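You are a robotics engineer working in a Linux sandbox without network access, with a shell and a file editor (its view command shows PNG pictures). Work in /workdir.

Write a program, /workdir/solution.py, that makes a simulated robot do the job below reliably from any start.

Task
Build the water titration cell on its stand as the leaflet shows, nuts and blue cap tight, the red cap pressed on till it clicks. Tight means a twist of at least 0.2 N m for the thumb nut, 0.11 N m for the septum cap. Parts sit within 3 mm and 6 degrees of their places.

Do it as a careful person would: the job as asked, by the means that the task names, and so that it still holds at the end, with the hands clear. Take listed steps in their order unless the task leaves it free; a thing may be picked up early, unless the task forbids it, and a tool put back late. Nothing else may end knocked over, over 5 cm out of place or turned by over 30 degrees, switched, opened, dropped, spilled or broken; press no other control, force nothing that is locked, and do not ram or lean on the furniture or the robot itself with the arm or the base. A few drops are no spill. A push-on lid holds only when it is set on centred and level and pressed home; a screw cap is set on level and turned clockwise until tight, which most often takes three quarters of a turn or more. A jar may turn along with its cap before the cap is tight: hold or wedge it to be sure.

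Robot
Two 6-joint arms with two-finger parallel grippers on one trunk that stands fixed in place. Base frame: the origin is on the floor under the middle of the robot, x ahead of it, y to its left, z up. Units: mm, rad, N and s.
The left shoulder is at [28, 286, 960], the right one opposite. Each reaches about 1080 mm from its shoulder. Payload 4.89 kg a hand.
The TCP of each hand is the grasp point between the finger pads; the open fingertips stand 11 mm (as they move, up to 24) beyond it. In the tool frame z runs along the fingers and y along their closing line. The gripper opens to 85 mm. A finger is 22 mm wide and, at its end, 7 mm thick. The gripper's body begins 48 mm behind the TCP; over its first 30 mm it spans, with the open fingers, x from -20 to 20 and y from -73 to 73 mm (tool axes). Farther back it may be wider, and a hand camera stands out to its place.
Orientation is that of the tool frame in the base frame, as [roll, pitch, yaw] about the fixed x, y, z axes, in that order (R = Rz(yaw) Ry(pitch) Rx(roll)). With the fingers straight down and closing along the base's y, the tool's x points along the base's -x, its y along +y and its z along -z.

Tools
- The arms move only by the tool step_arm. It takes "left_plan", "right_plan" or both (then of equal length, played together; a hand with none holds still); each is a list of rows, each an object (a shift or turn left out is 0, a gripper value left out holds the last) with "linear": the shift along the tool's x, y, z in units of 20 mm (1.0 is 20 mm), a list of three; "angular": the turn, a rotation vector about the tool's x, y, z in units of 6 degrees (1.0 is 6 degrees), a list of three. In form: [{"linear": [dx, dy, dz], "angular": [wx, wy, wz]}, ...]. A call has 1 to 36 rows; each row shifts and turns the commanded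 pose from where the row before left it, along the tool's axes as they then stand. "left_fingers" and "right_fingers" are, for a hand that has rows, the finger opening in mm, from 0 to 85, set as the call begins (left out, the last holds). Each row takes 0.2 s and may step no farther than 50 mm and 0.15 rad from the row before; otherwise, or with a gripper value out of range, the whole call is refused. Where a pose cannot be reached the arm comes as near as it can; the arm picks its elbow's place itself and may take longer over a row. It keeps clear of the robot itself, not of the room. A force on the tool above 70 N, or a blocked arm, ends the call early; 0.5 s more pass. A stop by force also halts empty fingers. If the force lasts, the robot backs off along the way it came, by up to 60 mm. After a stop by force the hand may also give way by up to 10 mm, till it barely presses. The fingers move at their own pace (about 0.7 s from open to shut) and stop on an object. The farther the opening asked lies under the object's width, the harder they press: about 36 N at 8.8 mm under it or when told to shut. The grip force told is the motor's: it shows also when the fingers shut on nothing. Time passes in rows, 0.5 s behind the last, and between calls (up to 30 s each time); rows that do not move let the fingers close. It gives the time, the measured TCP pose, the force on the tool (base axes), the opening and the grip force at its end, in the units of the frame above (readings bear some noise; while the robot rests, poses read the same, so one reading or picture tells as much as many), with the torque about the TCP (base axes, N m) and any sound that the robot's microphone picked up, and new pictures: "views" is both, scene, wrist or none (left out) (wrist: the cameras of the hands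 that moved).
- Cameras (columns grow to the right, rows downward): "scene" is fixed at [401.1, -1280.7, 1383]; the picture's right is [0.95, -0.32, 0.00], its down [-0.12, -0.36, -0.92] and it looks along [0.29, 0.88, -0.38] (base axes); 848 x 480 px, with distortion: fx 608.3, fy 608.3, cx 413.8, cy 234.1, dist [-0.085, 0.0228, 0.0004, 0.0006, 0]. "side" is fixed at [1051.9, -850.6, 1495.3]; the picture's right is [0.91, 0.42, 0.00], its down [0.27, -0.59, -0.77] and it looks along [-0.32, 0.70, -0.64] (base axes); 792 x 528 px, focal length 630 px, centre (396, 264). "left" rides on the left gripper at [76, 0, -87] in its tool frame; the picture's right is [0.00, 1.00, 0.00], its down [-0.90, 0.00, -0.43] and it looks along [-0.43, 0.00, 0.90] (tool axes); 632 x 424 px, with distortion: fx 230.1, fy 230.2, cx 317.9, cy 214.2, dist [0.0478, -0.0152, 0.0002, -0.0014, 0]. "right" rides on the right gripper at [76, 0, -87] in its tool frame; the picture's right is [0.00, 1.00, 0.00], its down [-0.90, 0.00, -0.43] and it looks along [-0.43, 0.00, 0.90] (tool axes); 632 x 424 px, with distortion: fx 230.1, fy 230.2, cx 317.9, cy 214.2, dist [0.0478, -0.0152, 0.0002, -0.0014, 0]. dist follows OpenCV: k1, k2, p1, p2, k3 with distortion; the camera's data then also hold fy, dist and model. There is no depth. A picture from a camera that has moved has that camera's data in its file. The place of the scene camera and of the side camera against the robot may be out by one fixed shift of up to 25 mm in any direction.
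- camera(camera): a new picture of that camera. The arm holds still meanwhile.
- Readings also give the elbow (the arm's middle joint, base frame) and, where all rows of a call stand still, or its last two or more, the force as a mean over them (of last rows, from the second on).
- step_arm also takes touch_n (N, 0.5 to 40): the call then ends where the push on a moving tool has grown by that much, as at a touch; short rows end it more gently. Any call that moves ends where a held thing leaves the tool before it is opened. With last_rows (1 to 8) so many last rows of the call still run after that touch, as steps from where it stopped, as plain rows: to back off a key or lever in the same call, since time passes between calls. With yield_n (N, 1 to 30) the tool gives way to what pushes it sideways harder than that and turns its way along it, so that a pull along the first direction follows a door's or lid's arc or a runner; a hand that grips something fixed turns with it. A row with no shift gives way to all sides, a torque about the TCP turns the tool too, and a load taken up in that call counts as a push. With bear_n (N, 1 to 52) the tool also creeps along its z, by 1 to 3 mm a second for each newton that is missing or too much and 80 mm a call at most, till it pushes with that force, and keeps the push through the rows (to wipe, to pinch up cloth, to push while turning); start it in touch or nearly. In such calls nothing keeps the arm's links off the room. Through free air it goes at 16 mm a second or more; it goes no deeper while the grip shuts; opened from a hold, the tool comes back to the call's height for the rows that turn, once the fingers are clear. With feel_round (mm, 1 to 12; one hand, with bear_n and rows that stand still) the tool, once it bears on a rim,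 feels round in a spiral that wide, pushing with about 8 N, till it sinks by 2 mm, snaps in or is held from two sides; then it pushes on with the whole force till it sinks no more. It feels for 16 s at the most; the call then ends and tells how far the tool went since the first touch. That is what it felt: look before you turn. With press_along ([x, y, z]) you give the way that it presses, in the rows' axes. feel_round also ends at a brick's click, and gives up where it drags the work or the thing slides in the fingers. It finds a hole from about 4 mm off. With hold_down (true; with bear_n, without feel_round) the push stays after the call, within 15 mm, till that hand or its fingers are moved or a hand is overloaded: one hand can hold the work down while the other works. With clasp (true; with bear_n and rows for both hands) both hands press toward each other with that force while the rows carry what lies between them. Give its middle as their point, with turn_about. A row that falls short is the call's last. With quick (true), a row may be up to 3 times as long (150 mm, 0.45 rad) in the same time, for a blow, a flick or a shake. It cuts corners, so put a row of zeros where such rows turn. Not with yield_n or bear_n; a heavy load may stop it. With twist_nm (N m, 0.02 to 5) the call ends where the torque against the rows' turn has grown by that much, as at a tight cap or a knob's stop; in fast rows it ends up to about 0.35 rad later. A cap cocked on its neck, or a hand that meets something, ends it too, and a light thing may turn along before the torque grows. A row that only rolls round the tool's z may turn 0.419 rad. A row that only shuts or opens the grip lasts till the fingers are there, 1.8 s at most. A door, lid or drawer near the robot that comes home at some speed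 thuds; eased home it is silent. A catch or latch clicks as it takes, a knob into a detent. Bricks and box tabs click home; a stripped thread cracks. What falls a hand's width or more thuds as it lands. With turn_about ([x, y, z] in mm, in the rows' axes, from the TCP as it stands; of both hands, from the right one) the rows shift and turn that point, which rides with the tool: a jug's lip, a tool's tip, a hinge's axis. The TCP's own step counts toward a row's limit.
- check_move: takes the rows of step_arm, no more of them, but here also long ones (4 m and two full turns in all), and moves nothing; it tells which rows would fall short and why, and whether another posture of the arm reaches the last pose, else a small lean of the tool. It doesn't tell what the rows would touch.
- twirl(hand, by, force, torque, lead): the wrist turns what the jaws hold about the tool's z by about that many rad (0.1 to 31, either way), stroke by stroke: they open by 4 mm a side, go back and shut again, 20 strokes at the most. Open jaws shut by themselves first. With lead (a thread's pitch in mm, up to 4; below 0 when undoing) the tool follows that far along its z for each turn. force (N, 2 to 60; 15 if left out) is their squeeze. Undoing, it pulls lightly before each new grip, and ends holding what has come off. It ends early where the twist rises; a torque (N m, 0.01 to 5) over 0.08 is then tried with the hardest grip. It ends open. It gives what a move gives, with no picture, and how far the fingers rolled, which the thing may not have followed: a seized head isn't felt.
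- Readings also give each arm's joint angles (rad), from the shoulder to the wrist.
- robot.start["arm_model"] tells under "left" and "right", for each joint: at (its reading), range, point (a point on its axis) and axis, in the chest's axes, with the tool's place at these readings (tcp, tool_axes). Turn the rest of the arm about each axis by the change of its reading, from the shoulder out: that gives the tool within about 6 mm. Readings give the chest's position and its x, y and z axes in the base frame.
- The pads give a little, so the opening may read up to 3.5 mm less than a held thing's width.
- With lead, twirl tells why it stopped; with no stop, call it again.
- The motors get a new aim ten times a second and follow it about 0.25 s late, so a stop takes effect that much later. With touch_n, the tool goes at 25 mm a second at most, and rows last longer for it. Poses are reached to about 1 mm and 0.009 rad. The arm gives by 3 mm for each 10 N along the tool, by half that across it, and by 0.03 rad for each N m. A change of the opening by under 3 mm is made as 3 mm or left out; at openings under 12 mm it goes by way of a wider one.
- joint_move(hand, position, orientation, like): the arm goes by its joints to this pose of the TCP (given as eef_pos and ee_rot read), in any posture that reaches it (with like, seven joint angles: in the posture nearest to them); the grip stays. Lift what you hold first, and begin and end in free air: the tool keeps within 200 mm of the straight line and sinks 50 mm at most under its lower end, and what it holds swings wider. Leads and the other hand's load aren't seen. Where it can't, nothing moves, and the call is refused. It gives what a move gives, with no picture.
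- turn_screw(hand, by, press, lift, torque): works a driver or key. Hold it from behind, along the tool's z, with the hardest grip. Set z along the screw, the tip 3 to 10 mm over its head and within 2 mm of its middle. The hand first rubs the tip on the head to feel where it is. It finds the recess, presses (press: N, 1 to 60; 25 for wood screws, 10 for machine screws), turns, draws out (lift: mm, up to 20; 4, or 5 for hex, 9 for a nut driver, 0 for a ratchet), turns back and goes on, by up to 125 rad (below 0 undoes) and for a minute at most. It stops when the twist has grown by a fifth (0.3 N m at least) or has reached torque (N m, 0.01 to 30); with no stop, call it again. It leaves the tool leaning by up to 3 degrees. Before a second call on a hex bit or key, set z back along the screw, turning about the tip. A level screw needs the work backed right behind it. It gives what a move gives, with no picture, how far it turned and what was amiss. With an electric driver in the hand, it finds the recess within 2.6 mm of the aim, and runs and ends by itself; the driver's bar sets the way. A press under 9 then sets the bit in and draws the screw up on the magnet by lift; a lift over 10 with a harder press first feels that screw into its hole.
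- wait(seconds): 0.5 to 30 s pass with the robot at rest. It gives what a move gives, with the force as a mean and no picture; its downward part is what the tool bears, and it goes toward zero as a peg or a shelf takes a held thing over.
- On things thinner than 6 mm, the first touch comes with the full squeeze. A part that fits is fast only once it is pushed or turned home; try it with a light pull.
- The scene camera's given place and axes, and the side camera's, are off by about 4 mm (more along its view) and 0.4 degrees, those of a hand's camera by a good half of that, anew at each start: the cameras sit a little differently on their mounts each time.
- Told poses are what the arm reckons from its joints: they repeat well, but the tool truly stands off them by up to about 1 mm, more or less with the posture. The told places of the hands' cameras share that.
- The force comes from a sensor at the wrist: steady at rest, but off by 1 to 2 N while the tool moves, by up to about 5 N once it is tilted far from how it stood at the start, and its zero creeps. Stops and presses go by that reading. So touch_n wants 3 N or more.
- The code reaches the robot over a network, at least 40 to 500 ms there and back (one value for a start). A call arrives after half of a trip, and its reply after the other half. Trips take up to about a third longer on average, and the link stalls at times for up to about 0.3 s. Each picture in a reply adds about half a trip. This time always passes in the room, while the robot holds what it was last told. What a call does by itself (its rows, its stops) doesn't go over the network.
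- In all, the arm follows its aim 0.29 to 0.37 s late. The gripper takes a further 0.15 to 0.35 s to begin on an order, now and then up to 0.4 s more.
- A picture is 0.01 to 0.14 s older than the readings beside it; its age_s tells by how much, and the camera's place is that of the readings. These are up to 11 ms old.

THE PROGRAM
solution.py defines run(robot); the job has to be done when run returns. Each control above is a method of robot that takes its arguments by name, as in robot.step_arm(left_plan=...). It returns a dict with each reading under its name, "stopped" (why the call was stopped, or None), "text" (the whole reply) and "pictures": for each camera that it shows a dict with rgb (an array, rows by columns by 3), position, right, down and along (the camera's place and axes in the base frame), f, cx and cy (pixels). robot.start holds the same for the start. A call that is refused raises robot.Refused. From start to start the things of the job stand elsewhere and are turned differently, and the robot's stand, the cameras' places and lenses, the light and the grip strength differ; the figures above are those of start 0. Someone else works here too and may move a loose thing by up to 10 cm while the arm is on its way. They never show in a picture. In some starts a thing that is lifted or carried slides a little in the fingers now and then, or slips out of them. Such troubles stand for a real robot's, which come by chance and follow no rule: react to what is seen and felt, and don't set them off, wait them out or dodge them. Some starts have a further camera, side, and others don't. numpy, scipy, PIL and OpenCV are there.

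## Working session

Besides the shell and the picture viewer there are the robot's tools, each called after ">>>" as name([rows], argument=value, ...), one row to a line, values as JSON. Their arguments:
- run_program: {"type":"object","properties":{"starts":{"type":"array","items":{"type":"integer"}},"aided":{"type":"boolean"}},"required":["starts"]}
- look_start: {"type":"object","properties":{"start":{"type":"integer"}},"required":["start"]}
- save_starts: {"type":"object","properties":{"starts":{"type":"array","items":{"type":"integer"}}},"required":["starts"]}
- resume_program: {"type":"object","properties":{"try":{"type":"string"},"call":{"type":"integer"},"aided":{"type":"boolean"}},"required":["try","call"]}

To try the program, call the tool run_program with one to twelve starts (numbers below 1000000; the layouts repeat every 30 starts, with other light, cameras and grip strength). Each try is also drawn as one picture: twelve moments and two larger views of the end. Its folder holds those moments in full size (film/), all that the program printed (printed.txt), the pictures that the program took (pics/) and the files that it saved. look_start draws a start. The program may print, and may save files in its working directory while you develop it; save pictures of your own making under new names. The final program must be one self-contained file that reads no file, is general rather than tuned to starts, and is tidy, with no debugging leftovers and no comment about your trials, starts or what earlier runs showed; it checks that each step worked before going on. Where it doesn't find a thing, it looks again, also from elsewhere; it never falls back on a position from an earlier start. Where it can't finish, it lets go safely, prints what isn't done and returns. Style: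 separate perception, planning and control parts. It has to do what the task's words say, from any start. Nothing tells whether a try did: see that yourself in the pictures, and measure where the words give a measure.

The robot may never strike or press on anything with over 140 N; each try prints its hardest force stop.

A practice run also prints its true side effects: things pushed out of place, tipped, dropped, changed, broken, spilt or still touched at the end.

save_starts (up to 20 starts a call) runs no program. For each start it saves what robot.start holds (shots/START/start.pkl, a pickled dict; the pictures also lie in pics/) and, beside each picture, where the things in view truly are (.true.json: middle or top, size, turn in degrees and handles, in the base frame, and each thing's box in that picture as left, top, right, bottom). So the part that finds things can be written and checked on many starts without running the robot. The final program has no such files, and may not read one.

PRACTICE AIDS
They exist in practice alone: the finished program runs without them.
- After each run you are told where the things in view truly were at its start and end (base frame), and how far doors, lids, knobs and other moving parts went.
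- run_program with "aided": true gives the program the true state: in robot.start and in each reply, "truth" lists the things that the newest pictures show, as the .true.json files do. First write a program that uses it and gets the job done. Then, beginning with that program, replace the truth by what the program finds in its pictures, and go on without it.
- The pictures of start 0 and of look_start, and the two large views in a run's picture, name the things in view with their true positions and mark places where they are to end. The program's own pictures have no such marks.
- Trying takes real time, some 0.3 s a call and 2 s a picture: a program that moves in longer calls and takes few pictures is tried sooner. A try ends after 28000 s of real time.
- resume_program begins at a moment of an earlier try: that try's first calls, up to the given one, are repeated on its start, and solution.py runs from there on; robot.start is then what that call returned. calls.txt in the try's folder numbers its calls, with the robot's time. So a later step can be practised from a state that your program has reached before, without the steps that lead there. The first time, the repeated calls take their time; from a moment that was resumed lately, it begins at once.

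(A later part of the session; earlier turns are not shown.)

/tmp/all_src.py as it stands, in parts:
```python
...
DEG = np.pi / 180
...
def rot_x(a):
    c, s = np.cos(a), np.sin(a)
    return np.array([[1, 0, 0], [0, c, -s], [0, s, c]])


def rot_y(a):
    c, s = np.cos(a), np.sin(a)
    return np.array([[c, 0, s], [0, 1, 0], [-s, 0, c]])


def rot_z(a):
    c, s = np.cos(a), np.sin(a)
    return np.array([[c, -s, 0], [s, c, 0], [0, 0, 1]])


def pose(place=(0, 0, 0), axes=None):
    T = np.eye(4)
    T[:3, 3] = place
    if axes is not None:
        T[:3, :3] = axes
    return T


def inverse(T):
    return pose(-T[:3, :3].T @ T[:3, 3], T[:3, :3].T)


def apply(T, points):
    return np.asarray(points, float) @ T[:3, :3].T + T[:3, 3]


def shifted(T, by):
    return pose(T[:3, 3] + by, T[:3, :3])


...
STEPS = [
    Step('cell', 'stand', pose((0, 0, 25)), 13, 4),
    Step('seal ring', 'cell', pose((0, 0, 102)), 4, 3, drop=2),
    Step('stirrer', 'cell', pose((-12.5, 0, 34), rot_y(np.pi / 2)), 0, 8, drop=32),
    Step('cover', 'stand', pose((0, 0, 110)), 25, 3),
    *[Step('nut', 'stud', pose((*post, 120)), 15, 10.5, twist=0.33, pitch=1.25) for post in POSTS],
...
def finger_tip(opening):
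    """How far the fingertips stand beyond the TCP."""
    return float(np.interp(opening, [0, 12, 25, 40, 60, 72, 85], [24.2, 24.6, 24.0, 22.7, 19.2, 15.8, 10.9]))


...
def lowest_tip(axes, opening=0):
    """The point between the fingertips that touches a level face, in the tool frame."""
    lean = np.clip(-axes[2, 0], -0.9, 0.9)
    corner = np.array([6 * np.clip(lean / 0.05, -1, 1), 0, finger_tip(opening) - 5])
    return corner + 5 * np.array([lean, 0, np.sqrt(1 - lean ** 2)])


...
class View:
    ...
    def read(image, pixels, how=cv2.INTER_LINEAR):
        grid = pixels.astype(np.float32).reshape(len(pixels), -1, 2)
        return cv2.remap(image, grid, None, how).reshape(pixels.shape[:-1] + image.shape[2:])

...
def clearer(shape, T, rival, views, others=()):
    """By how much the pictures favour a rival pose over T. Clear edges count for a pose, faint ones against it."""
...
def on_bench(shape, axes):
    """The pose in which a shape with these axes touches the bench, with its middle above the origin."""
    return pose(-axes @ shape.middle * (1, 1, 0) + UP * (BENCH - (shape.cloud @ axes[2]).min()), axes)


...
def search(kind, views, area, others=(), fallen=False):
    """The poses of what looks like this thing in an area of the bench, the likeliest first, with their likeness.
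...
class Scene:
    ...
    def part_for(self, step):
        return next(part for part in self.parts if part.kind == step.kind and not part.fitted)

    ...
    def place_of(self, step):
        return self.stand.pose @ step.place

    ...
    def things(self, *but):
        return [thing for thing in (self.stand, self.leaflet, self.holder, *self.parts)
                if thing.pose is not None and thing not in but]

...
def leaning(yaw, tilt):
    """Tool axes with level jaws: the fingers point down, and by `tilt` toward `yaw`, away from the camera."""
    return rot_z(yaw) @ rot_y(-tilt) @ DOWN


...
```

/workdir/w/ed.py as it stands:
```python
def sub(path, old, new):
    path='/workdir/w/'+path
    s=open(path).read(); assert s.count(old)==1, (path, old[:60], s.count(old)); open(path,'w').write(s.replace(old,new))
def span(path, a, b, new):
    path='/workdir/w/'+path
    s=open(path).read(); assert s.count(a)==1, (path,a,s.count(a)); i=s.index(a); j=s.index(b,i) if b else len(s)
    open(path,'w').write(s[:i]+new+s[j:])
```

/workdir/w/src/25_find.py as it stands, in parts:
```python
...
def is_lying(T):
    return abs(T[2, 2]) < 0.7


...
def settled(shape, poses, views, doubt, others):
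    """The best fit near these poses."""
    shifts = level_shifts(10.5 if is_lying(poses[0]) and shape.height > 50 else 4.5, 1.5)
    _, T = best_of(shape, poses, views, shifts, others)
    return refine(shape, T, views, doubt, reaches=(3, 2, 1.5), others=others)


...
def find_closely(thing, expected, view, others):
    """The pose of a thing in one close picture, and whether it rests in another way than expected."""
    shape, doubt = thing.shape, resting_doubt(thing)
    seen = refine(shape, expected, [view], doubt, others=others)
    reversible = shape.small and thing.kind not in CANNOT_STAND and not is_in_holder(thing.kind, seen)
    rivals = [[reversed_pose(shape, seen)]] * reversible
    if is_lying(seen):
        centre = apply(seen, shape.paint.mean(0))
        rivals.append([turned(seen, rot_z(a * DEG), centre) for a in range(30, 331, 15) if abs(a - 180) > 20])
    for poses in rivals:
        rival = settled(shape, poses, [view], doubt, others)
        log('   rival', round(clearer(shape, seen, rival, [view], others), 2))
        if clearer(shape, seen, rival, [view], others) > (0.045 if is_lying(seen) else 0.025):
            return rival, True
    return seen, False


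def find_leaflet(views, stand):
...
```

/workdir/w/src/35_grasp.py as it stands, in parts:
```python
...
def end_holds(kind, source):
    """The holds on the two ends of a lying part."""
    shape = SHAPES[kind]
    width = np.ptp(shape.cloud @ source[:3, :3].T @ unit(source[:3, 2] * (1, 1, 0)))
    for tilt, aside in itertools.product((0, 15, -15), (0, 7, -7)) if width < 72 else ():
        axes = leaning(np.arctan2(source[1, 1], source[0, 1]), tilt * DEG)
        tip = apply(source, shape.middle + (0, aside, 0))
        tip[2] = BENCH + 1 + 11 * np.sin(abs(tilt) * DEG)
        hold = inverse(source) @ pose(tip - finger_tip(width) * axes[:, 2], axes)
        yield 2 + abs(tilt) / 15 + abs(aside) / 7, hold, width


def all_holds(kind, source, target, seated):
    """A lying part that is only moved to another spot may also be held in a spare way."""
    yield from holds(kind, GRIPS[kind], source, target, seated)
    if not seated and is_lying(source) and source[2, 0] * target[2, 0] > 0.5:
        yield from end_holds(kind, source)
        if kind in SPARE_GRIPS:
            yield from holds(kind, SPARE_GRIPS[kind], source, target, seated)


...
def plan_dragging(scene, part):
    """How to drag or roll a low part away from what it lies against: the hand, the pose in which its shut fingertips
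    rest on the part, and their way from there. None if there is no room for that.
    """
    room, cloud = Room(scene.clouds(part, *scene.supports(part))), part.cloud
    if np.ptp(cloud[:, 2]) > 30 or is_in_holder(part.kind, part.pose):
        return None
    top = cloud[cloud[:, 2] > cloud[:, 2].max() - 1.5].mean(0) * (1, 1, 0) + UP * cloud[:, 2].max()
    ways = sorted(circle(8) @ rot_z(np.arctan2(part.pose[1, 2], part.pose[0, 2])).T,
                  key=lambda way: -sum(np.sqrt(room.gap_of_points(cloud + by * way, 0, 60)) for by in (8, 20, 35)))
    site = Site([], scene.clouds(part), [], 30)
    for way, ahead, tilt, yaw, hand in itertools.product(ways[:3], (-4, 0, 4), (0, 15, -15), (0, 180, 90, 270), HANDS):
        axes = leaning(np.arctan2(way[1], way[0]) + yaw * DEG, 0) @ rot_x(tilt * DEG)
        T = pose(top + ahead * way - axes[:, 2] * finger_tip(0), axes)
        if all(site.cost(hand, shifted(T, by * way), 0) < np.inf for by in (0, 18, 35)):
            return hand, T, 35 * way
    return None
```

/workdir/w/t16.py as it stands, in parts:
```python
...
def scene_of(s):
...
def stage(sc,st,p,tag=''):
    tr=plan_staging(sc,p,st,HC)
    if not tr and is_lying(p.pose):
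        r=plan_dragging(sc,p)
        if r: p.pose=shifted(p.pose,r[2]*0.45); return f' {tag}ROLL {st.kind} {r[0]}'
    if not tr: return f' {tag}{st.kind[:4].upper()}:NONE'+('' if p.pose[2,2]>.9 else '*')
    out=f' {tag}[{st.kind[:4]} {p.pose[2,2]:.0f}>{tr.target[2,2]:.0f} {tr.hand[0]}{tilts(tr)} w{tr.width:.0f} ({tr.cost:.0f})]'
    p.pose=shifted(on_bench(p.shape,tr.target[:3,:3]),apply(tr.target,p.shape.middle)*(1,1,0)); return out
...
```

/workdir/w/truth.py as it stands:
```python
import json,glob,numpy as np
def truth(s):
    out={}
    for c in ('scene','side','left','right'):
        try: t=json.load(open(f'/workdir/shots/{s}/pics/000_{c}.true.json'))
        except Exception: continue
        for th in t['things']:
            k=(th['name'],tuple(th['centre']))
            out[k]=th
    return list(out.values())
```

```bash
cd /workdir; cat > w/t49.py <<'EOF'
import re,glob,sys
import numpy as np
for f in sorted(glob.glob('runs/03[013]_start*/log.txt')):
    lines=open(f).read().split('\n')
    kind=None; seq=[]; out=[]
    for l in lines:
        if l.startswith('PLAN'): kind=l.split()[1]; tilt=re.search(r'tilt (\[.*?\])',l).group(1); seq=[]
        m=re.match(r'\s+#\d+ \d+s \w (\[.*?\]) off (\[.*?\]) F (\[.*?\]) T (\[.*?\]) w ([\d.]+)',l)
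        if m:
            v=[np.array(g.strip('[]').split(),float) for g in m.groups()[:4]]
            seq.append((v[1],v[2],v[3],float(m.group(5)),l))
        m=re.match(r'\s+stroke (\d+) (\w+) left (\S+) twist (\S+) (\[.*\]) (\w+)',l)
        if m:
            if m.group(2)=='True' and kind=='nut':
                g=[s for s in seq if s[3]<28]
                out.append(f"{tilt} s{m.group(1)} n{len(g)} tw {m.group(4)} w {min(s[3] for s in g):.1f}-{max(s[3] for s in g):.1f} Fmax {max(np.hypot(*s[1][:2]) for s in g):.0f} Tmax {max(s[2][2] for s in g):.2f}")
            elif kind=='nut':
                g=[s for s in seq if s[3]<28]
                if g and (np.hypot(*g[-1][1][:2])>8): out.append(f"   fast s{m.group(1)} F {g[-1][1]} off {g[-1][0]} w {g[-1][3]} tw {m.group(4)} {m.group(6)}")
            seq=[]
    print(f.split('/')[1]); [print('    ',o) for o in out]
EOF
python3 w/t49.py | cut -c1-120 | tail -150
```

```text
     [0, 0] s2 n31 tw 0.02 w 24.0-24.0 Fmax 6 Tmax 0.04
     [0, 0] s8 n31 tw 0.01 w 24.0-24.0 Fmax 3 Tmax 0.05
     [0, 0] s14 n31 tw 0.03 w 24.0-24.0 Fmax 7 Tmax 0.05
     [0, 0] s27 n5 tw 0.37 w 24.0-24.0 Fmax 4 Tmax 0.38
     [30, 30] s3 n31 tw 0.04 w 24.0-24.0 Fmax 10 Tmax 0.08
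     [30, 30] s8 n31 tw 0.02 w 24.0-24.4 Fmax 9 Tmax 0.09
     [30, 30] s10 n31 tw 0.03 w 25.6-25.9 Fmax 4 Tmax 0.11
     [30, 30] s12 n31 tw 0.06 w 24.0-24.4 Fmax 8 Tmax 0.11
     [30, 30] s17 n31 tw 0.04 w 24.0-24.0 Fmax 6 Tmax 0.15
        fast s18 F [ 8.6 -2.   0. ] off [-0.1 -0.2  0.3] w 24.0 tw 0.03 False
     [30, 30] s20 n31 tw 0.04 w 24.0-24.0 Fmax 5 Tmax 0.14
     [30, 30] s23 n31 tw 0.03 w 24.0-24.0 Fmax 5 Tmax 0.17
     [30, 30] s29 n4 tw 0.34 w 24.4-24.4 Fmax 2 Tmax 0.43
031_start162
        fast s0 F [ 2.1 -8.4  1.7] off [ 0.  -3.   1.1] w 24.0 tw 0.05 False
     [0, 0] s2 n31 tw 0.03 w 24.0-24.0 Fmax 6 Tmax 0.06
     [0, 0] s6 n31 tw 0.02 w 24.0-24.8 Fmax 7 Tmax 0.05
     [0, 0] s19 n31 tw 0.05 w 24.0-24.8 Fmax 4 Tmax 0.05
     [0, 0] s25 n31 tw 0.02 w 24.0-24.0 Fmax 5 Tmax 0.04
     [0, 0] s28 n6 tw 0.42 w 24.0-24.0 Fmax 8 Tmax 0.43
     [0, 0] s6 n31 tw 0.02 w 24.0-24.0 Fmax 3 Tmax 0.02
     [0, 0] s9 n31 tw 0.03 w 24.0-24.0 Fmax 4 Tmax 0.02
     [0, 0] s21 n31 tw 0.0 w 24.0-24.0 Fmax 4 Tmax 0.02
     [0, 0] s27 n9 tw 0.42 w 24.0-25.9 Fmax 4 Tmax 0.40
031_start167
     [15, 15] s4 n31 tw 0.02 w 24.1-24.1 Fmax 3 Tmax 0.02
     [15, 15] s7 n31 tw 0.02 w 24.1-24.1 Fmax 4 Tmax 0.02
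     [15, 15] s10 n31 tw 0.04 w 24.1-24.1 Fmax 4 Tmax 0.01
     [15, 15] s27 n5 tw 0.31 w 24.1-24.1 Fmax 5 Tmax 0.29
     [0, 0] s10 n31 tw 0.01 w 24.1-24.1 Fmax 6 Tmax 0.02
     [0, 0] s25 n2 tw 0.35 w 24.1-24.1 Fmax 3 Tmax 0.32
031_start168
     [15, 15] s5 n31 tw 0.04 w 25.3-25.6 Fmax 5 Tmax 0.08
     [15, 15] s10 n31 tw 0.03 w 23.9-23.9 Fmax 7 Tmax 0.07
     [15, 15] s14 n31 tw 0.04 w 26.0-26.0 Fmax 7 Tmax 0.08
     [15, 15] s24 n31 tw 0.03 w 26.0-26.0 Fmax 4 Tmax 0.10
     [15, 15] s26 n2 tw 0.48 w 24.3-24.3 Fmax 4 Tmax 0.51
     [0, 0] s14 n31 tw 0.02 w 23.9-23.9 Fmax 4 Tmax 0.05
     [0, 0] s17 n31 tw 0.02 w 23.9-23.9 Fmax 1 Tmax 0.04
     [0, 0] s26 n6 tw 0.46 w 23.9-23.9 Fmax 1 Tmax 0.47
031_start171
     [0, 0] s13 n31 tw 0.04 w 23.9-23.9 Fmax 4 Tmax 0.04
     [0, 0] s18 n31 tw 0.03 w 23.9-23.9 Fmax 5 Tmax 0.03
     [0, 0] s22 n31 tw 0.03 w 23.9-23.9 Fmax 5 Tmax 0.03
     [0, 0] s27 n2 tw 0.35 w 25.6-25.6 Fmax 4 Tmax 0.33
     [0, 0] s9 n31 tw 0.02 w 23.9-25.6 Fmax 4 Tmax 0.03
     [0, 0] s25 n8 tw 0.44 w 23.9-26.0 Fmax 2 Tmax 0.43
031_start172
     [8, 8] s3 n31 tw 0.03 w 26.1-26.1 Fmax 7 Tmax 0.06
     [8, 8] s5 n31 tw 0.03 w 25.5-26.1 Fmax 7 Tmax 0.07
     [8, 8] s17 n31 tw 0.04 w 25.5-25.5 Fmax 7 Tmax 0.06
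     [8, 8] s26 n9 tw 0.43 w 24.1-26.1 Fmax 3 Tmax 0.47
     [15, 15] s24 n6 tw 0.34 w 24.1-24.4 Fmax 3 Tmax 0.38
031_start176
     [15, 15] s13 n31 tw 0.02 w 24.0-24.0 Fmax 8 Tmax 0.04
     [15, 15] s26 n6 tw 0.4 w 24.0-25.6 Fmax 2 Tmax 0.38
     [0, 0] s4 n31 tw 0.01 w 24.0-24.0 Fmax 6 Tmax 0.04
     [0, 0] s16 n31 tw 0.01 w 25.9-25.9 Fmax 5 Tmax 0.05
     [0, 0] s23 n31 tw 0.01 w 25.9-25.9 Fmax 2 Tmax 0.04
     [0, 0] s27 n6 tw 0.34 w 24.0-25.3 Fmax 2 Tmax 0.35
033_start600
     [22, 22] s4 n31 tw 0.02 w 25.2-25.6 Fmax 2 Tmax 0.09
     [22, 22] s7 n31 tw 0.01 w 25.6-26.0 Fmax 4 Tmax 0.09
     [22, 22] s23 n31 tw 0.05 w 23.9-23.9 Fmax 6 Tmax 0.09
     [22, 22] s27 n9 tw 0.38 w 23.9-26.0 Fmax 3 Tmax 0.46
     [0, 0] s24 n2 tw 0.36 w 24.8-24.8 Fmax 3 Tmax 0.35
033_start606
     [0, 0] s9 n31 tw 0.03 w 24.0-24.0 Fmax 5 Tmax 0.09
     [0, 0] s20 n31 tw 0.02 w 24.0-24.0 Fmax 5 Tmax 0.07
     [0, 0] s24 n31 tw 0.03 w 24.0-24.0 Fmax 5 Tmax 0.05
     [0, 0] s27 n9 tw 0.42 w 24.0-26.0 Fmax 2 Tmax 0.42
     [0, 0] s9 n31 tw -0.0 w 24.0-24.0 Fmax 1 Tmax 0.05
     [0, 0] s20 n31 tw 0.02 w 26.0-26.0 Fmax 2 Tmax 0.06
     [0, 0] s24 n31 tw 0.04 w 25.5-25.5 Fmax 2 Tmax 0.06
     [0, 0] s26 n6 tw 0.36 w 24.0-25.5 Fmax 4 Tmax 0.39
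033_start607
     [8, 8] s2 n31 tw 0.03 w 24.1-24.1 Fmax 5 Tmax 0.05
     [8, 8] s6 n31 tw -0.01 w 24.1-24.1 Fmax 1 Tmax 0.05
     [8, 8] s16 n31 tw 0.03 w 24.1-24.1 Fmax 5 Tmax 0.06
     [8, 8] s26 n20 tw 0.32 w 24.1-25.5 Fmax 2 Tmax 0.34
     [0, 0] s4 n31 tw 0.03 w 24.1-25.2 Fmax 2 Tmax 0.05
     [0, 0] s13 n31 tw 0.02 w 24.1-24.1 Fmax 6 Tmax 0.05
     [0, 0] s25 n5 tw 0.34 w 24.1-24.1 Fmax 4 Tmax 0.35
033_start611
     [0, 0] s13 n31 tw 0.03 w 24.0-24.0 Fmax 3 Tmax 0.04
     [0, 0] s23 n31 tw 0.01 w 24.0-24.0 Fmax 6 Tmax 0.04
     [0, 0] s26 n5 tw 0.39 w 24.0-24.0 Fmax 1 Tmax 0.39
     [0, 0] s2 n31 tw 0.01 w 25.7-25.7 Fmax 5 Tmax 0.06
     [0, 0] s19 n31 tw 0.02 w 24.0-24.0 Fmax 5 Tmax 0.07
     [0, 0] s23 n31 tw 0.02 w 25.7-25.7 Fmax 5 Tmax 0.06
     [0, 0] s27 n8 tw 0.39 w 24.0-25.9 Fmax 2 Tmax 0.42
033_start612
     [0, 0] s6 n31 tw 0.03 w 24.0-24.0 Fmax 6 Tmax 0.04
     [0, 0] s11 n31 tw 0.03 w 24.0-24.0 Fmax 3 Tmax 0.04
     [0, 0] s25 n6 tw 0.46 w 24.0-24.0 Fmax 1 Tmax 0.46
     [0, 0] s7 n31 tw 0.03 w 24.0-24.0 Fmax 4 Tmax 0.05
     [0, 0] s25 n6 tw 0.41 w 24.0-24.0 Fmax 4 Tmax 0.40
033_start613
        fast s0 F [2.5 9.2 1.2] off [-1.1  1.9  1.1] w 24.1 tw 0.05 False
     [30, 30] s2 n31 tw 0.05 w 24.1-24.1 Fmax 6 Tmax 0.08
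     [30, 30] s12 n31 tw 0.01 w 24.1-24.1 Fmax 7 Tmax 0.02
     [30, 30] s15 n31 tw 0.04 w 24.1-24.1 Fmax 5 Tmax 0.07
     [30, 30] s19 n31 tw 0.05 w 24.1-24.1 Fmax 5 Tmax 0.01
     [30, 30] s26 n6 tw 0.43 w 24.1-24.1 Fmax 5 Tmax 0.35
     [8, 8] s10 n31 tw 0.01 w 24.1-24.1 Fmax 2 Tmax 0.02
     [8, 8] s12 n31 tw 0.01 w 24.1-24.1 Fmax 5 Tmax 0.03
     [8, 8] s18 n31 tw 0.01 w 24.1-24.1 Fmax 6 Tmax 0.02
     [8, 8] s22 n31 tw 0.02 w 24.1-24.1 Fmax 4 Tmax 0.03
     [8, 8] s27 n5 tw 0.38 w 24.1-24.8 Fmax 4 Tmax 0.35
033_start614
     [15, 15] s19 n31 tw 0.01 w 24.0-24.3 Fmax 6 Tmax 0.03
        fast s24 F [ 12.3 -12.3   0.8] off [ 2.4 -4.8  0.6] w 23.7 tw 0.09 False
        fast s25 F [ 8.8 -0.6  1. ] off [5.4 6.1 0. ] w 24.0 tw -0.26 True
033_start615
     [0, 0] s7 n31 tw 0.02 w 23.9-23.9 Fmax 3 Tmax 0.03
     [0, 0] s26 n10 tw 0.41 w 23.9-26.0 Fmax 2 Tmax 0.40
     [0, 0] s24 n2 tw 0.39 w 23.9-24.4 Fmax 3 Tmax 0.40
033_start616
     [0, 0] s5 n31 tw 0.01 w 23.9-25.2 Fmax 5 Tmax 0.04
     [0, 0] s7 n31 tw 0.02 w 23.9-23.9 Fmax 5 Tmax 0.04
     [0, 0] s10 n31 tw 0.05 w 23.9-23.9 Fmax 5 Tmax 0.04
     [0, 0] s21 n31 tw 0.02 w 23.9-23.9 Fmax 6 Tmax 0.04
     [0, 0] s29 n11 tw 0.37 w 23.9-26.0 Fmax 4 Tmax 0.37
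     [0, 0] s2 n31 tw -0.0 w 26.0-26.0 Fmax 4 Tmax 0.05
     [0, 0] s25 n2 tw 0.35 w 25.2-25.2 Fmax 3 Tmax 0.33
033_start617
     [15, 15] s13 n31 tw 0.0 w 23.9-24.8 Fmax 7 Tmax 0.04
        fast s26 F [20.1 -0.2  0.1] off [ 7.1 -2.9  0.4] w 24.4 tw 0.33 False
     [15, 15] s27 n6 tw 0.48 w 23.9-25.2 Fmax 5 Tmax 0.47
     [0, 0] s11 n31 tw 0.01 w 23.9-23.9 Fmax 7 Tmax 0.04
     [0, 0] s25 n2 tw 0.37 w 23.9-23.9 Fmax 3 Tmax 0.38
033_start618
     [15, 15] s10 n31 tw 0.03 w 23.9-25.6 Fmax 6 Tmax -0.02
     [15, 15] s14 n31 tw 0.03 w 25.9-25.9 Fmax 4 Tmax 0.00
     [15, 15] s23 n31 tw 0.04 w 23.9-23.9 Fmax 7 Tmax 0.02
     [15, 15] s26 n27 tw 0.36 w 23.9-24.5 Fmax 6 Tmax 0.33
     [0, 0] s8 n31 tw 0.01 w 23.9-23.9 Fmax 4 Tmax 0.02
     [0, 0] s16 n31 tw -0.0 w 23.9-23.9 Fmax 5 Tmax 0.03
     [0, 0] s19 n31 tw 0.02 w 23.9-23.9 Fmax 5 Tmax 0.03
     [0, 0] s26 n31 tw 0.03 w 23.9-23.9 Fmax 5 Tmax 0.05
     [0, 0] s28 n31 tw 0.08 w 23.9-23.9 Fmax 5 Tmax 0.08
     [0, 0] s30 n8 tw 0.42 w 23.9-25.9 Fmax 5 Tmax 0.42
033_start619
     [8, 8] s3 n31 tw 0.04 w 23.9-23.9 Fmax 6 Tmax 0.03
     [8, 8] s6 n31 tw 0.03 w 25.5-25.5 Fmax 6 Tmax 0.03
     [8, 8] s18 n31 tw 0.03 w 23.9-23.9 Fmax 6 Tmax 0.02
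     [8, 8] s24 n31 tw 0.1 w 23.9-23.9 Fmax 6 Tmax 0.05
     [8, 8] s25 n7 tw 0.48 w 23.9-24.3 Fmax 6 Tmax 0.46
     [0, 0] s23 n31 tw 0.19 w 23.9-23.9 Fmax 5 Tmax 0.19
     [0, 0] s24 n5 tw 0.41 w 23.9-23.9 Fmax 2 Tmax 0.41
```

```bash
cd /workdir; grep -B3 -h "turned another way" runs/0[23]*_start*/log.txt runs/03*_start*/log.txt 2>/dev/null | grep -E "rival|seen" | paste -sd' ' | sed 's/ *seen/ seen/g' | tr -s ' ' | sed -E 's/(\] [-0-9.]+) /\1\n/g' | sort | uniq | cut -c1-120; grep -l "turned another way" runs/0[23]*_start*/log.txt
```

```text
 rival 0.18 seen bush [-1.01 -0.39 24. ] 0.44
rival 0.03 rival 0.06 seen septum [-7.34 6.51 -1.73] 0.41
rival 0.03 seen drying tube [-24.56 0.2 -65.89] 0.54
rival 0.04 rival 0.1 seen septum [ 6.08 -7.79 -3.53] 0.55
rival 0.04 seen drying tube [-23.83 0.13 -66.07] 0.53
rival 0.04 seen drying tube [-24.48 0.34 -65.9 ] 0.56
rival 0.06 seen drying tube [-25.29 0.95 -65.72] 0.55
rival 0.14 seen nut [ 3.53 0.62 -13.69] 0.57
rival 0.18 seen nut [ -4.4 -2.36 -16.61] 0.56
rival 0.2 seen bush [-17.99 -2.57 15.98] 0.43
rival 0.24 seen bush [-2.75 -3.73 23.97] 0.59
rival 0.24 seen nut [14.48 5.39 10.03] 0.37
rival 0.24 seen septum [-13.03 15.57 -4.12] 0.37
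rival 0.25 seen nut [ 2.95 -1.14 -13.04] 0.61
rival 0.27 seen septum [ -1.6 -18.81 5.05] 0.41
rival 0.27 seen septum [-20.94 0.04 0.07] 0.47
runs/022_start22/log.txt
runs/029_start131/log.txt
runs/031_start172/log.txt
runs/033_start613/log.txt
runs/033_start614/log.txt
```

```bash
cd /workdir; grep -nE 'drying tube|TROUBLE|rival' runs/033_start613/log.txt | cut -c1-170 | tail -40; cat w/t48.py; cat w/ed.py
```

```text
1285:   seen drying tube [-2.73 -0.81  2.13] 0.55
1304:   locate drying tube [(0.55, array([ 759., -408.,  751.]), 0.0), (0.16, array([ 759., -408.,  775.]), 1.0)]
1311:   locate drying tube [(0.52, array([ 758., -408.,  751.]), -0.0), (0.2, array([ 765., -416.,  775.]), 1.0)]
1312:STAGE drying tube right 4.8 [ 760.81 -410.62  740.  ] -0.0 1.0 [53, 38] 22
1315:   rival -0.15
1316:   rival -0.35
1317:   seen drying tube [-1.93  0.33 -0.89] 0.52
1329:PLAN drying tube right 3.6 tilt [15, 15] hold [-3.25  0.   62.32] 32
1332:   rival 0.03
1333:   seen drying tube [-24.56   0.2  -65.89] 0.54
1334:TROUBLE the drying tube is turned another way than it seemed
1338:STAGE drying tube right 4.7 [ 786.5  -434.39  757.  ] -1.0 0.0 [38, 52] 22
1341:   rival -0.15
1342:   seen drying tube [-2.44 -0.5   1.89] 0.53
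1360:   locate drying tube [(0.49, array([ 760., -408.,  751.]), 0.0), (0.15, array([ 761., -408.,  775.]), 1.0)]
1367:   locate drying tube [(0.54, array([ 760., -408.,  751.]), -0.0), (0.2, array([ 767., -416.,  775.]), -1.0)]
1368:STAGE drying tube right 4.8 [ 760.81 -410.62  740.  ] -0.0 1.0 [53, 38] 22
1371:   rival -0.16
1372:   rival -0.35
1373:   seen drying tube [-2.4   0.57 -0.88] 0.51
1386:PLAN drying tube right 3.6 tilt [15, 15] hold [-3.25  0.   62.32] 32
1389:   rival 0.04
1390:   seen drying tube [-24.48   0.34 -65.9 ] 0.56
1391:TROUBLE the drying tube is turned another way than it seemed
1395:STAGE drying tube right 4.7 [ 786.5  -434.39  757.  ] -1.0 0.0 [38, 52] 22
1398:   rival -0.15
1399:   seen drying tube [-2.25 -0.29  1.74] 0.53
1418:   locate drying tube [(0.54, array([ 765., -410.,  751.]), -0.0), (0.16, array([ 766., -410.,  775.]), 1.0)]
1425:   locate drying tube [(0.53, array([ 765., -409.,  751.]), -0.0), (0.2, array([ 773., -416.,  775.]), -1.0)]
1426:STAGE drying tube right 4.8 [ 760.81 -410.62  740.  ] -0.0 1.0 [39, 52] 22
1429:   rival -0.08
1430:   rival -0.33
1431:   seen drying tube [-1.33  0.12 -0.37] 0.42
1443:PLAN drying tube right 3.6 tilt [15, 15] hold [-3.25  0.   62.32] 32
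1446:   rival -0.04
1447:   seen drying tube [-1.51  0.45  0.41] 0.58
1464:   LEFT drying tube 0.4 of 18
1465:   AIM drying tube right yaw -150 vision [-2.55 -0.27] final [-0.58  1.27]
1472:   TOP drying tube 0.7
1484:   rival -0.05
from t16 import *
sc=scene_of(0)
for st in STEPS[:4]:
    p=sc.part_for(st); p.pose,p.fitted=sc.place_of(st),True
st=STEPS[4]; p=sc.part_for(st)
print(sc.stand.pose[:3,3], sc.leaflet.pose[:3,3])
for yaw in range(0,360,30):
    p.pose=shifted(on_bench(p.shape,rot_z(yaw*DEG)@rot_y(np.pi/2)),(1033,-320,0)); t0=time.time()
    print(yaw, bool(plan_fitting(sc,st,HC)), stage(sc,st,p), round(time.time()-t0,1))
def sub(path, old, new):
    path='/workdir/w/'+path
    s=open(path).read(); assert s.count(old)==1, (path, old[:60], s.count(old)); open(path,'w').write(s.replace(old,new))
def span(path, a, b, new):
    path='/workdir/w/'+path
    s=open(path).read(); assert s.count(a)==1, (path,a,s.count(a)); i=s.index(a); j=s.index(b,i) if b else len(s)
    open(path,'w').write(s[:i]+new+s[j:])
```

```bash
cd /workdir/w; cat t16.py; cat /workdir/runs/032_start600/printed.txt | tail -20; grep -E "locate (stand|leaflet|holder)" /workdir/runs/033_start600/log.txt; cat src/30_kin.py
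```

```text
from off import *
def scene_of(s):
    sc=Scene(); S=ROUGH[s].copy(); 
    if s!=25: S=pose((round((S[0,3]-20)/50)*50+20,round((S[1,3]-20)/50)*50+20,740),rot_z(-np.pi/2))
    else: S=pose((594,-495,740),rot_z(-135*DEG))
    sc.stand.pose=S; sc.leaflet.pose=S@pose((0,225,0),rot_x(64*DEG)); TP=true_poses(s)
    for t in [sc.holder]+sc.parts:
        for i,(k,T,tl) in enumerate(TP):
            if k==t.kind: t.pose=T; del TP[i]; break
    if sc.holder.pose is None:
        T=sc['indicator'].pose; sc.holder.pose=T@pose((-23,-24,-4))
    return sc
def tilts(tr): return '/'.join(f'{np.arcsin(-(T@tr.hold)[2,0])/DEG:.0f}' for T in (tr.source,tr.target))
HC={'left':0,'right':0}
def stage(sc,st,p,tag=''):
    tr=plan_staging(sc,p,st,HC)
    if not tr and is_lying(p.pose):
        r=plan_dragging(sc,p)
        if r: p.pose=shifted(p.pose,r[2]*0.45); return f' {tag}ROLL {st.kind} {r[0]}'
    if not tr: return f' {tag}{st.kind[:4].upper()}:NONE'+('' if p.pose[2,2]>.9 else '*')
    out=f' {tag}[{st.kind[:4]} {p.pose[2,2]:.0f}>{tr.target[2,2]:.0f} {tr.hand[0]}{tilts(tr)} w{tr.width:.0f} ({tr.cost:.0f})]'
    p.pose=shifted(on_bench(p.shape,tr.target[:3,:3]),apply(tr.target,p.shape.middle)*(1,1,0)); return out
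if __name__=='__main__':
  for s in ([int(a) for a in sys.argv[1:]] or range(30)):
    sc=scene_of(s); line=f'{s}:'; t0=time.time()
    for st in STEPS:
        if any(p.pose is None for p in sc.parts): break
        fut=sc.before(st); tr=plan_fitting(fut,st,HC)
        if not tr: line+=stage(sc,st,sc.parts[fut.parts.index(fut.part_for(st))],'early')
    for i,st in enumerate(STEPS):
        p=sc.part_for(st)
        if p.pose is None: line+=' ?'
        else:
          for n in range(4):
            tr=plan_fitting(sc,st,HC)
            if tr:
                T=tr.target@tr.hold; a=np.arcsin(-T[2,0])/DEG
                if abs(a)>20 or tr.cost>7: line+=f" {st.kind[:4]}:{tr.hand[0]}{a:.0f}"+(f'({tr.cost:.0f})' if tr.cost>7 else '')
                break
            o=stage(sc,st,p); line+=o
            if 'NONE' in o: break
        p.pose=sc.stand.pose@st.place; p.fitted=True
    print(line,f'{time.time()-t0:.0f}s',flush=True)
Trying again, as the right arm did not get through: stopped in row 34 (right hand): the held thing left the tool; the commanded pose is now the measured one.
Trying again, as the right arm did not get through: stopped in row 6 (right hand): the held thing left the tool; the commanded pose is now the measured one.
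Trying again, as there is no way to grip the nut.
Trying again, as the nut is not where it was.
Trying again, as there is no way to grip the nut.
Trying again, as there is no way to grip the nut.
Trying again, as there is no way to grip the nut.
Stopped: there is no way to grip the nut.
Not done: nut, nut, septum, blue cap, stopper, bush, drain, indicator, generator, drying tube, red cap.
   locate stand [(0.78, array([869., -80., 808.]), 1.0), (0.25, array([ 824., -142.,  808.]), 1.0)]
   locate stand [(0.78, array([870., -80., 808.]), 1.0)]
   locate holder [(0.8, array([ 899., -385.,  755.]), 1.0), (0.54, array([ 904., -365.,  755.]), 1.0)]


# ======================================================================================================
# Planning
# ======================================================================================================

SIDE = {'left': 1, 'right': -1}
UPPER_ARM, FOREARM, WRIST_SIDE, WRIST_OUT, TOOL = 425.0, 392.0, 134.0, 100.0, 242.0
STRETCH = 812.0
WRIST_RANGE = 2.95
DOWN = np.diag([-1.0, 1.0, -1.0])


def shoulder(hand):
    return np.array([60.0, 420.0 * SIDE[hand], 960.0])


def flange(hand):
    return np.array([[-1, 0, 0], [0, 0, -SIDE[hand]], [0, -SIDE[hand], 0]])


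def arm_plane(hand, T):
    """The arm's swing, the wrist's pitch and bend, and how far out and up the forearm has to reach."""
    wrist = T[:3, 3] - TOOL * T[:3, 2] - shoulder(hand)
    swing = np.arctan2(wrist[1], wrist[0]) + SIDE[hand] * np.arcsin(WRIST_SIDE / max(np.hypot(*wrist[:2]), 200))
    along, wrist = T[:3, 2] @ rot_z(swing), wrist @ rot_z(swing)
    pitch, bend = np.arctan2(-along[0], -along[2]), np.arccos(np.clip(-SIDE[hand] * along[1], -1, 1))
    return swing, pitch, bend, wrist[0] - WRIST_OUT * np.cos(pitch), wrist[2] + WRIST_OUT * np.sin(pitch)


def joints(hand, T, slack=0.0):
    """Swing, shoulder, elbow, pitch, bend and roll for a tool pose, or None if it is out of easy reach."""
    swing, pitch, bend, out, up = arm_plane(hand, T)
    span = np.hypot(out, up)
    rest = (rot_z(swing) @ rot_y(pitch) @ rot_x(SIDE[hand] * bend)).T @ T[:3, :3] @ flange(hand).T
    roll = np.arctan2(rest[0, 2], rest[0, 0])
    play = 0.03 * slack
    easy = (span < STRETCH + slack and out > 230 - 20 * slack and SIDE[hand] * swing > -1.0 - play
            and -1.75 - play < pitch < 1.2 + play and abs(bend - np.pi / 2) < 1.15 + play
            and abs(roll) < WRIST_RANGE + play)
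    if not easy:
        return None
    elbow = np.arccos(min((span ** 2 - UPPER_ARM ** 2 - FOREARM ** 2) / (2 * UPPER_ARM * FOREARM), 1))
    lift = np.arctan2(out, up) - np.arctan2(FOREARM * np.sin(elbow), UPPER_ARM + FOREARM * np.cos(elbow))
    return np.array([swing, lift, elbow, pitch, bend, roll])


def skeleton(hand, q):
    """The elbow, the forearm's end and the two wrist joints."""
    swing, lift, elbow, pitch = q[:4]
    a = np.array([UPPER_ARM * np.sin(lift), 0, UPPER_ARM * np.cos(lift)])
    b = a + (FOREARM * np.sin(lift + elbow), 0, FOREARM * np.cos(lift + elbow))
    c = b - (0, SIDE[hand] * WRIST_SIDE, 0)
    d = c + (WRIST_OUT * np.cos(pitch), 0, -WRIST_OUT * np.sin(pitch))
    return shoulder(hand) + np.array([a, b, c, d]) @ rot_z(swing).T


def tool_pose(hand, q):
    axes = rot_z(q[0]) @ rot_y(q[3]) @ rot_x(SIDE[hand] * q[4]) @ rot_y(q[5]) @ flange(hand)
    return pose(skeleton(hand, q)[3] + TOOL * axes[:, 2], axes)


def arm_balls(hand, T):
    """Centres of balls, 62 mm in radius, that cover the forearm and the wrist."""
    q = joints(hand, T, slack=8)
    if q is None:
        return T[None, :3, 3] - TOOL * T[:3, 2]
    bones = skeleton(hand, q)
    return np.vstack([np.linspace(a, b, n) for a, b, n in zip(bones, bones[1:], (8, 3, 3))])


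def spare_reach(hand, T):
    return STRETCH - np.hypot(*arm_plane(hand, T)[3:])


def within_reach(hand, T):
    """T, drawn back toward the shoulder as far as the arm needs."""
    for _ in range(3):
        swing, _, _, out, up = arm_plane(hand, T)
        over = out - np.sqrt(max((STRETCH - 1) ** 2 - up ** 2, 0))
        T = shifted(T, -rot_z(swing)[:, 0] * max(over, 0))
    return T


def between(A, B, step, angle):
    """Poses on the straight way from A (left out) to B."""
    spin = Rotation.from_matrix(B[:3, :3] @ A[:3, :3].T).as_rotvec()
    n = max(1, int(np.ceil(max(np.linalg.norm(B[:3, 3] - A[:3, 3]) / step, np.linalg.norm(spin) / angle))))
    return [pose(A[:3, 3] + (B[:3, 3] - A[:3, 3]) * k / n, Rotation.from_rotvec(spin * k / n).as_matrix() @ A[:3, :3])
            for k in range(1, n + 1)]


def by_joints(hand, A, B):
    """Poses on the way from A (left out) to B on which all joints turn evenly, or None."""
    a, b = joints(hand, A, slack=4), joints(hand, B, slack=4)
    if a is None or b is None:
        return None
    fine = [tool_pose(hand, q) for q in np.linspace(a, b, 9)]
    longest = max(max(np.linalg.norm(s[:3]) / 42, np.linalg.norm(s[3:]) / 0.13)
                  for s in (untwist(inverse(P) @ Q) for P, Q in zip(fine, fine[1:])))
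    return [tool_pose(hand, q) for q in np.linspace(a, b, int(8 * longest) + 2)[1:-1]] + [B]


class Room:
    """What a hand must keep clear of: the bench, and a cloud of points for each thing."""

    def __init__(self, clouds):
        self.clouds = [(cloud, cloud.min(0), cloud.max(0)) for cloud in clouds]

    def hand_gap(self, T, opening, within=16.0):
        """The hand's distance from the things, as far as it is under `within`."""
        frames, halves = hand_boxes(opening)
        frames = T @ frames
        spans = np.einsum('kij,kj->ki', np.abs(frames[:, :3, :3]), halves) + within
        lows, highs = frames[:, :3, 3] - spans, frames[:, :3, 3] + spans
        gap = within
        for cloud, low, high in self.clouds:
            for j in np.flatnonzero(((lows < high) & (highs > low)).all(1)):
                beyond = np.abs((cloud - frames[j, :3, 3]) @ frames[j, :3, :3]) - halves[j]
                outside = np.maximum(beyond, 0)
                gap = min(gap, np.sqrt(np.einsum('ij,ij->i', outside, outside).min()))
        return gap

    def gap_of_points(self, points, radius, within=16.0):
        """The distance of balls round these points from the things."""
        gap = within
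        for cloud, low, high in self.clouds:
            near = points[((points > low - radius - gap) & (points < high + radius + gap)).all(1)]
            if len(near):
                gap = min(gap, cdist(near, cloud).min() - radius)
        return gap

    def arm_gap(self, hand, T):
        balls = arm_balls(hand, T)
        return min(self.gap_of_points(balls, 62), balls[:, 2].min() - 62 - BENCH)

    def gap(self, hand, T, opening, load=None):
        """The least distance of arm, hand and load (points in the tool frame) from the things."""
        gap = min(self.hand_gap(T, opening), self.arm_gap(hand, T))
        return gap if load is None else min(gap, self.gap_of_points(apply(T, load), 2))


def lowest(T, opening, load=None):
    """The height above the bench of the lowest point of hand and load."""
    points = hand_corners(opening).reshape(-1, 3)
    return apply(T, points if load is None else np.vstack([points, load]))[:, 2].min() - BENCH


def route(room, hand, start, goal, opening, load=None):
    """Poses that lead up from `start`, over everything and down to `goal`, or None."""
    near = apart(start, goal) < 110 and np.linalg.norm(untwist(inverse(start) @ goal)[3:]) < 0.5
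    ends = [min(room.gap(hand, T, opening, load) - 1.5, 12) for T in (start, goal)]
    heights = [lowest(T, opening, load) for T in (start, goal)]

    def rise(T, by):
        return [within_reach(hand, P) for P in between(T, shifted(T, UP * by), 20, 1)] if by > 1 else []

    def clear(poses, margin):
        return all(room.gap(hand, T, opening, load) >= margin for T in poses)

    for level in ([min(heights), max(heights)] if near else []) + list(range(125, 400, 30)):
        up, down = ([T] + rise(T, level - height) for T, height in zip((start, goal), heights))
        across = by_joints(hand, up[-1], down[-1])
        if across is None:
            continue
        across = [within_reach(hand, shifted(T, UP * max(0, level - lowest(T, opening, load))))
                  for T in across[:-1]] + across[-1:]
        dense = [T for A, B in zip([up[-1]] + across, across) for T in between(A, B, 22, 0.1)]
        if clear(dense, min(ends) if level < 125 else 12) and clear(up[1:], ends[0]) and clear(down[1:], ends[1]):
            return up[2:-1:2] + up[1:][-1:] + across + down[-3:0:-2] + down[:1] * (len(down) > 1)
    return None


def low_route(room, hand, start, goal, opening, load):
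    """Like `route`, but slower, and no higher than the things under the way call for: a load should not fall far."""
    def at(T, level):
        return within_reach(hand, shifted(T, UP * (level - lowest(T, opening, load))))

    def needed(T):
        free = (level for level in range(28, 400, 12) if room.gap(hand, at(T, level), opening, load) > 14)
        return next(free, 388) + 12

    ends = [lowest(T, opening, load) for T in (start, goal)]
    way = by_joints(hand, at(start, max(ends[0], 40)), at(goal, max(ends[1], 40)))
    if way is None:
        return None
    way = [start] + [T for A, B in zip([at(start, max(ends[0], 40))] + way, way) for T in between(A, B, 20, 0.07)]
    levels = np.array([needed(T) for T in way], float)
    levels[[0, -1]] = np.maximum(levels[[0, -1]], ends)
    rows_apart = np.abs(np.arange(len(way))[:, None] - np.arange(len(way)))
    across = [at(T, level) for T, level in zip(way, (levels - 20 * np.maximum(rows_apart - 1, 0)).max(1))]
    up, down = between(start, across[0], 20, 1), between(across[-1], goal, 20, 1)
    margins = [min(room.gap(hand, T, opening, load) - 1.5, 12) for T in (start, goal)]
    for poses, margin in ((up, margins[0]), (across, 12), (down, margins[1])):
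        if any(room.gap(hand, T, opening, load) < margin or joints(hand, T, slack=6) is None for T in poses):
            return None
    return up + across[1:] + down


CAMERA = pose((76, 0, -87), np.array([[0, -0.9028, -0.4301], [1, 0, 0], [0, -0.4301, 0.9028]]))


def leaning(yaw, tilt):
    """Tool axes with level jaws: the fingers point down, and by `tilt` toward `yaw`, away from the camera."""
    return rot_z(yaw) @ rot_y(-tilt) @ DOWN


def bearing(hand, point):
    """The direction in which the arm reaches out to a point."""
    return arm_plane(hand, pose(point, DOWN))[0]


def resting(hand):
    return pose((400, 540 * SIDE[hand], 1100), leaning(0.6 * SIDE[hand], 0))


def resting_cloud(hand):
    """Points round a resting arm, which the other arm has to keep well away from."""
    T = resting(hand)
    centres = np.vstack([arm_balls(hand, T), apply(T, np.outer(np.arange(-200, 1, 50), UP))])
    return (centres[:, None] + 135 * unit(np.array(list(itertools.product((-1, 0, 1), repeat=3))))).reshape(-1, 3)
```

```bash
cd /workdir/w; cat > t48.py <<'EOF'
from t16 import *
sc=scene_of(0)
d=np.array([870,-80,740])-sc.stand.pose[:3,3]
print(d)
for t in sc.things(): t.pose=shifted(t.pose,d)
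for st in STEPS[:4]:
    p=sc.part_for(st); p.pose,p.fitted=sc.place_of(st),True
st=STEPS[4]; p=sc.part_for(st)
print(sc.stand.pose[:3,3], sc.leaflet.pose[:3,3])
for xy in [(1033,-320),(1060,-320),(1060,-420),(1060,-200),(1060,100),(1070,-80)]:
  out=[]
  for yaw in range(0,360,45):
    p.pose=shifted(on_bench(p.shape,rot_z(yaw*DEG)@rot_y(np.pi/2)),(*xy,0)); t0=time.time()
    out.append(stage(sc,st,p)+f' {time.time()-t0:.0f}s')
  print(xy,*out,flush=True)
EOF
cat off.py | head -20; python3 t48.py
```

```text
"""offline helper: loads the real source + saved views"""
import glob, pickle, os, sys, time
sys.path.insert(0, '/workdir/w')
src = ''.join(open(f).read() for f in sorted(glob.glob('/workdir/w/src/*.py')))
open('/tmp/all_src.py', 'w').write(src)
def log(*a): print(*a)
def trace(*a): pass
def keep(*a): pass
def log_truth(*a): pass
exec(compile(src, '/tmp/all_src.py', 'exec'))
np.set_printoptions(precision=2, suppress=True, linewidth=200)
from truth import truth
def shots(run):
    out = []
    with open(f'/workdir/runs/{run}/views.pkl', 'rb') as f:
        while True:
            try: d = pickle.load(f)
            except EOFError: break
            d['picture']['rgb'] = cv2.imdecode(d['picture'].pop('png'), 1); out.append(d)
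    return out
[  0. -50.   0.]
[870. -80. 740.] [1095.  -80.  740.]
(1033, -320)  [nut 0>0 r22/22 w26 (4)] 0s  [nut 0>0 r-22/-22 w26 (4)] 0s  [nut 0>0 r15/15 w15 (5)] 0s  [nut 0>1 r38/-52 w26 (6)] 0s  [nut 0>1 r38/-52 w26 (8)] 0s  [nut 0>1 r-45/45 w26 (6)] 0s  [nut 0>0 r15/15 w15 (5)] 0s  [nut 0>0 r-30/-30 w26 (5)] 0s
(1060, -320)  [nut 0>0 r30/30 w26 (4)] 0s  [nut 0>0 r-30/-30 w26 (5)] 0s  NUT:NONE* 5s  [nut 0>1 r38/-52 w26 (7)] 0s  [nut 0>1 r38/-52 w26 (8)] 0s  [nut 0>1 r-45/45 w26 (6)] 0s  NUT:NONE* 5s  NUT:NONE* 5s
(1060, -420)  [nut 0>0 r22/22 w26 (4)] 0s  [nut 0>0 r-30/-30 w26 (6)] 0s  NUT:NONE* 5s  [nut 0>1 r38/-52 w26 (6)] 0s  [nut 0>1 r38/-52 w26 (8)] 0s  [nut 0>1 r-45/45 w26 (6)] 0s  NUT:NONE* 5s  [nut 0>0 r-38/-38 w26 (5)] 1s
(1060, -200)  [nut 0>0 r30/30 w26 (5)] 0s  [nut 0>0 r-38/-38 w26 (5)] 1s  NUT:NONE* 5s  NUT:NONE* 5s  [nut 0>0 r30/30 w26 (5)] 0s  [nut 0>1 r38/-52 w26 (6)] 0s  NUT:NONE* 5s  NUT:NONE* 5s
(1060, 100)  [nut 0>0 l45/45 w26 (6)] 0s  NUT:NONE* 5s  NUT:NONE* 5s  [nut 0>1 l45/-45 w26 (5)] 0s  [nut 0>1 l45/-45 w26 (5)] 0s  NUT:NONE* 5s  NUT:NONE* 5s  [nut 0>0 l-45/-45 w26 (6)] 0s
(1070, -80)  NUT:NONE* 5s  NUT:NONE* 4s  NUT:NONE* 4s  NUT:NONE* 4s  NUT:NONE* 5s  NUT:NONE* 5s  NUT:NONE* 5s  NUT:NONE* 5s
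```

```bash
cd /workdir/w; cat > /tmp/e.py <<'EOF'
import sys; sys.path.insert(0,'/workdir/w')
from ed import *
span('src/35_grasp.py', "    for tilt, aside in itertools.product((0, 15, -15), (0, 7, -7)) if width < 72 else ():", "\n\ndef all_holds",
'''    for tilt, aside in itertools.product((0, 15, -15, 30, -30, 45, -45), (0, 7, -7)) if width < 72 else ():
        axes = leaning(np.arctan2(source[1, 1], source[0, 1]), tilt * DEG)
        tip = apply(source, shape.middle + (0, aside, 0))
        tip[2] = BENCH + 1 + 11 * np.sin(abs(tilt) * DEG)
        x, _, z = (apply(source, shape.middle) - tip) @ axes
        if min(11 - abs(x), -z) > 1.5:
            hold = inverse(source) @ pose(tip - finger_tip(width) * axes[:, 2], axes)
            yield 2 + abs(tilt) / 15 + abs(aside) / 7, hold, width
''')
sub('src/35_grasp.py', '''    for way, ahead, tilt, yaw, hand in itertools.product(ways[:3], (-4, 0, 4), (0, 15, -15), (0, 180, 90, 270), HANDS):
        axes = leaning(np.arctan2(way[1], way[0]) + yaw * DEG, 0) @ rot_x(tilt * DEG)
        T = pose(top + ahead * way - axes[:, 2] * finger_tip(0), axes)
''', '''    leans = [(0, 0), (0, 15), (0, -15), (30, 0), (45, 0)]
    for way, (lean, tilt), ahead, yaw, hand in itertools.product(ways[:3], leans, (-4, 0, 4), (0, 180, 90, 270), HANDS):
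        axes = leaning(np.arctan2(way[1], way[0]) + yaw * DEG, lean * DEG) @ rot_x(tilt * DEG)
        T = pose(top + ahead * way - axes @ lowest_tip(axes), axes)
''')
sub('src/25_find.py', '''    for poses in rivals:
        rival = settled(shape, poses, [view], doubt, others)
        log('   rival', round(clearer(shape, seen, rival, [view], others), 2))
        if clearer(shape, seen, rival, [view], others) > (0.045 if is_lying(seen) else 0.025):
            return rival, True
''', '''    for poses in rivals:
        rival = settled(shape, poses, [view], doubt, others)
        off = [np.linalg.norm(apply(T, shape.middle) - apply(expected, shape.middle)) for T in (seen, rival)]
        needed = 0.045 if is_lying(seen) else 0.025 + 0.012 * np.clip(off[1] - off[0], 0, 7)
        log('   rival', round(clearer(shape, seen, rival, [view], others), 2), np.round(off, 1))
        if clearer(shape, seen, rival, [view], others) > needed:
            return rival, True
''')
EOF
python3 /tmp/e.py; python3 t48.py
```

```text
[  0. -50.   0.]
[870. -80. 740.] [1095.  -80.  740.]
(1033, -320)  [nut 0>0 r22/22 w26 (4)] 0s  [nut 0>0 r-22/-22 w26 (4)] 0s  [nut 0>0 r15/15 w15 (5)] 0s  [nut 0>1 r38/-52 w26 (6)] 0s  [nut 0>1 r38/-52 w26 (8)] 0s  [nut 0>1 r-45/45 w26 (6)] 0s  [nut 0>0 r15/15 w15 (5)] 0s  [nut 0>0 r-30/-30 w26 (5)] 0s
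(1060, -320)  [nut 0>0 r30/30 w26 (4)] 0s  [nut 0>0 r-30/-30 w26 (5)] 0s  [nut 0>0 r30/30 w15 (6)] 0s  [nut 0>1 r38/-52 w26 (7)] 0s  [nut 0>1 r38/-52 w26 (8)] 0s  [nut 0>1 r-45/45 w26 (6)] 0s  [nut 0>0 r30/30 w15 (6)] 1s  [nut 0>0 r30/30 w15 (6)] 1s
(1060, -420)  [nut 0>0 r22/22 w26 (4)] 0s  [nut 0>0 r-30/-30 w26 (6)] 0s  [nut 0>0 r30/30 w15 (6)] 0s  [nut 0>1 r38/-52 w26 (6)] 0s  [nut 0>1 r38/-52 w26 (8)] 0s  [nut 0>1 r-45/45 w26 (6)] 0s  [nut 0>0 r30/30 w15 (6)] 1s  [nut 0>0 r30/30 w15 (6)] 1s
(1060, -200)  [nut 0>0 r30/30 w26 (5)] 0s  [nut 0>0 r-38/-38 w26 (5)] 1s  [nut 0>0 r30/30 w15 (7)] 0s  [nut 0>0 r45/45 w15 (7)] 0s  [nut 0>0 r30/30 w26 (5)] 0s  [nut 0>1 r38/-52 w26 (6)] 0s  [nut 0>0 r30/30 w15 (7)] 1s  [nut 0>0 r45/45 w15 (7)] 1s
(1060, 100)  [nut 0>0 l45/45 w26 (6)] 1s  [nut 0>0 l45/45 w15 (7)] 0s  [nut 0>0 l45/45 w15 (7)] 0s  [nut 0>1 l45/-45 w26 (5)] 0s  [nut 0>1 l45/-45 w26 (5)] 0s  [nut 0>0 l45/45 w15 (7)] 0s  [nut 0>0 l45/45 w15 (7)] 0s  [nut 0>0 l-45/-45 w26 (6)] 0s
(1070, -80)  NUT:NONE* 5s  NUT:NONE* 5s  NUT:NONE* 5s  NUT:NONE* 5s  NUT:NONE* 5s  NUT:NONE* 5s  NUT:NONE* 5s  NUT:NONE* 5s
```

```bash
cd /workdir/runs/032_start600; ls pics | grep png | tail -8; ls film | tail -4; tail -5 calls.txt | cut -c1-200
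```

```text
352_right.png
354_right.png
360_right.png
362_right.png
364_right.png
367_right.png
369_right.png
371_right.png
08_431s.png
09_535s.png
10_667s.png
11_813s.png
329 802.8 s step_arm
330 804.6 s step_arm
331 806.5 s step_arm
332 812.1 s step_arm
333 813.4 s step_arm
```

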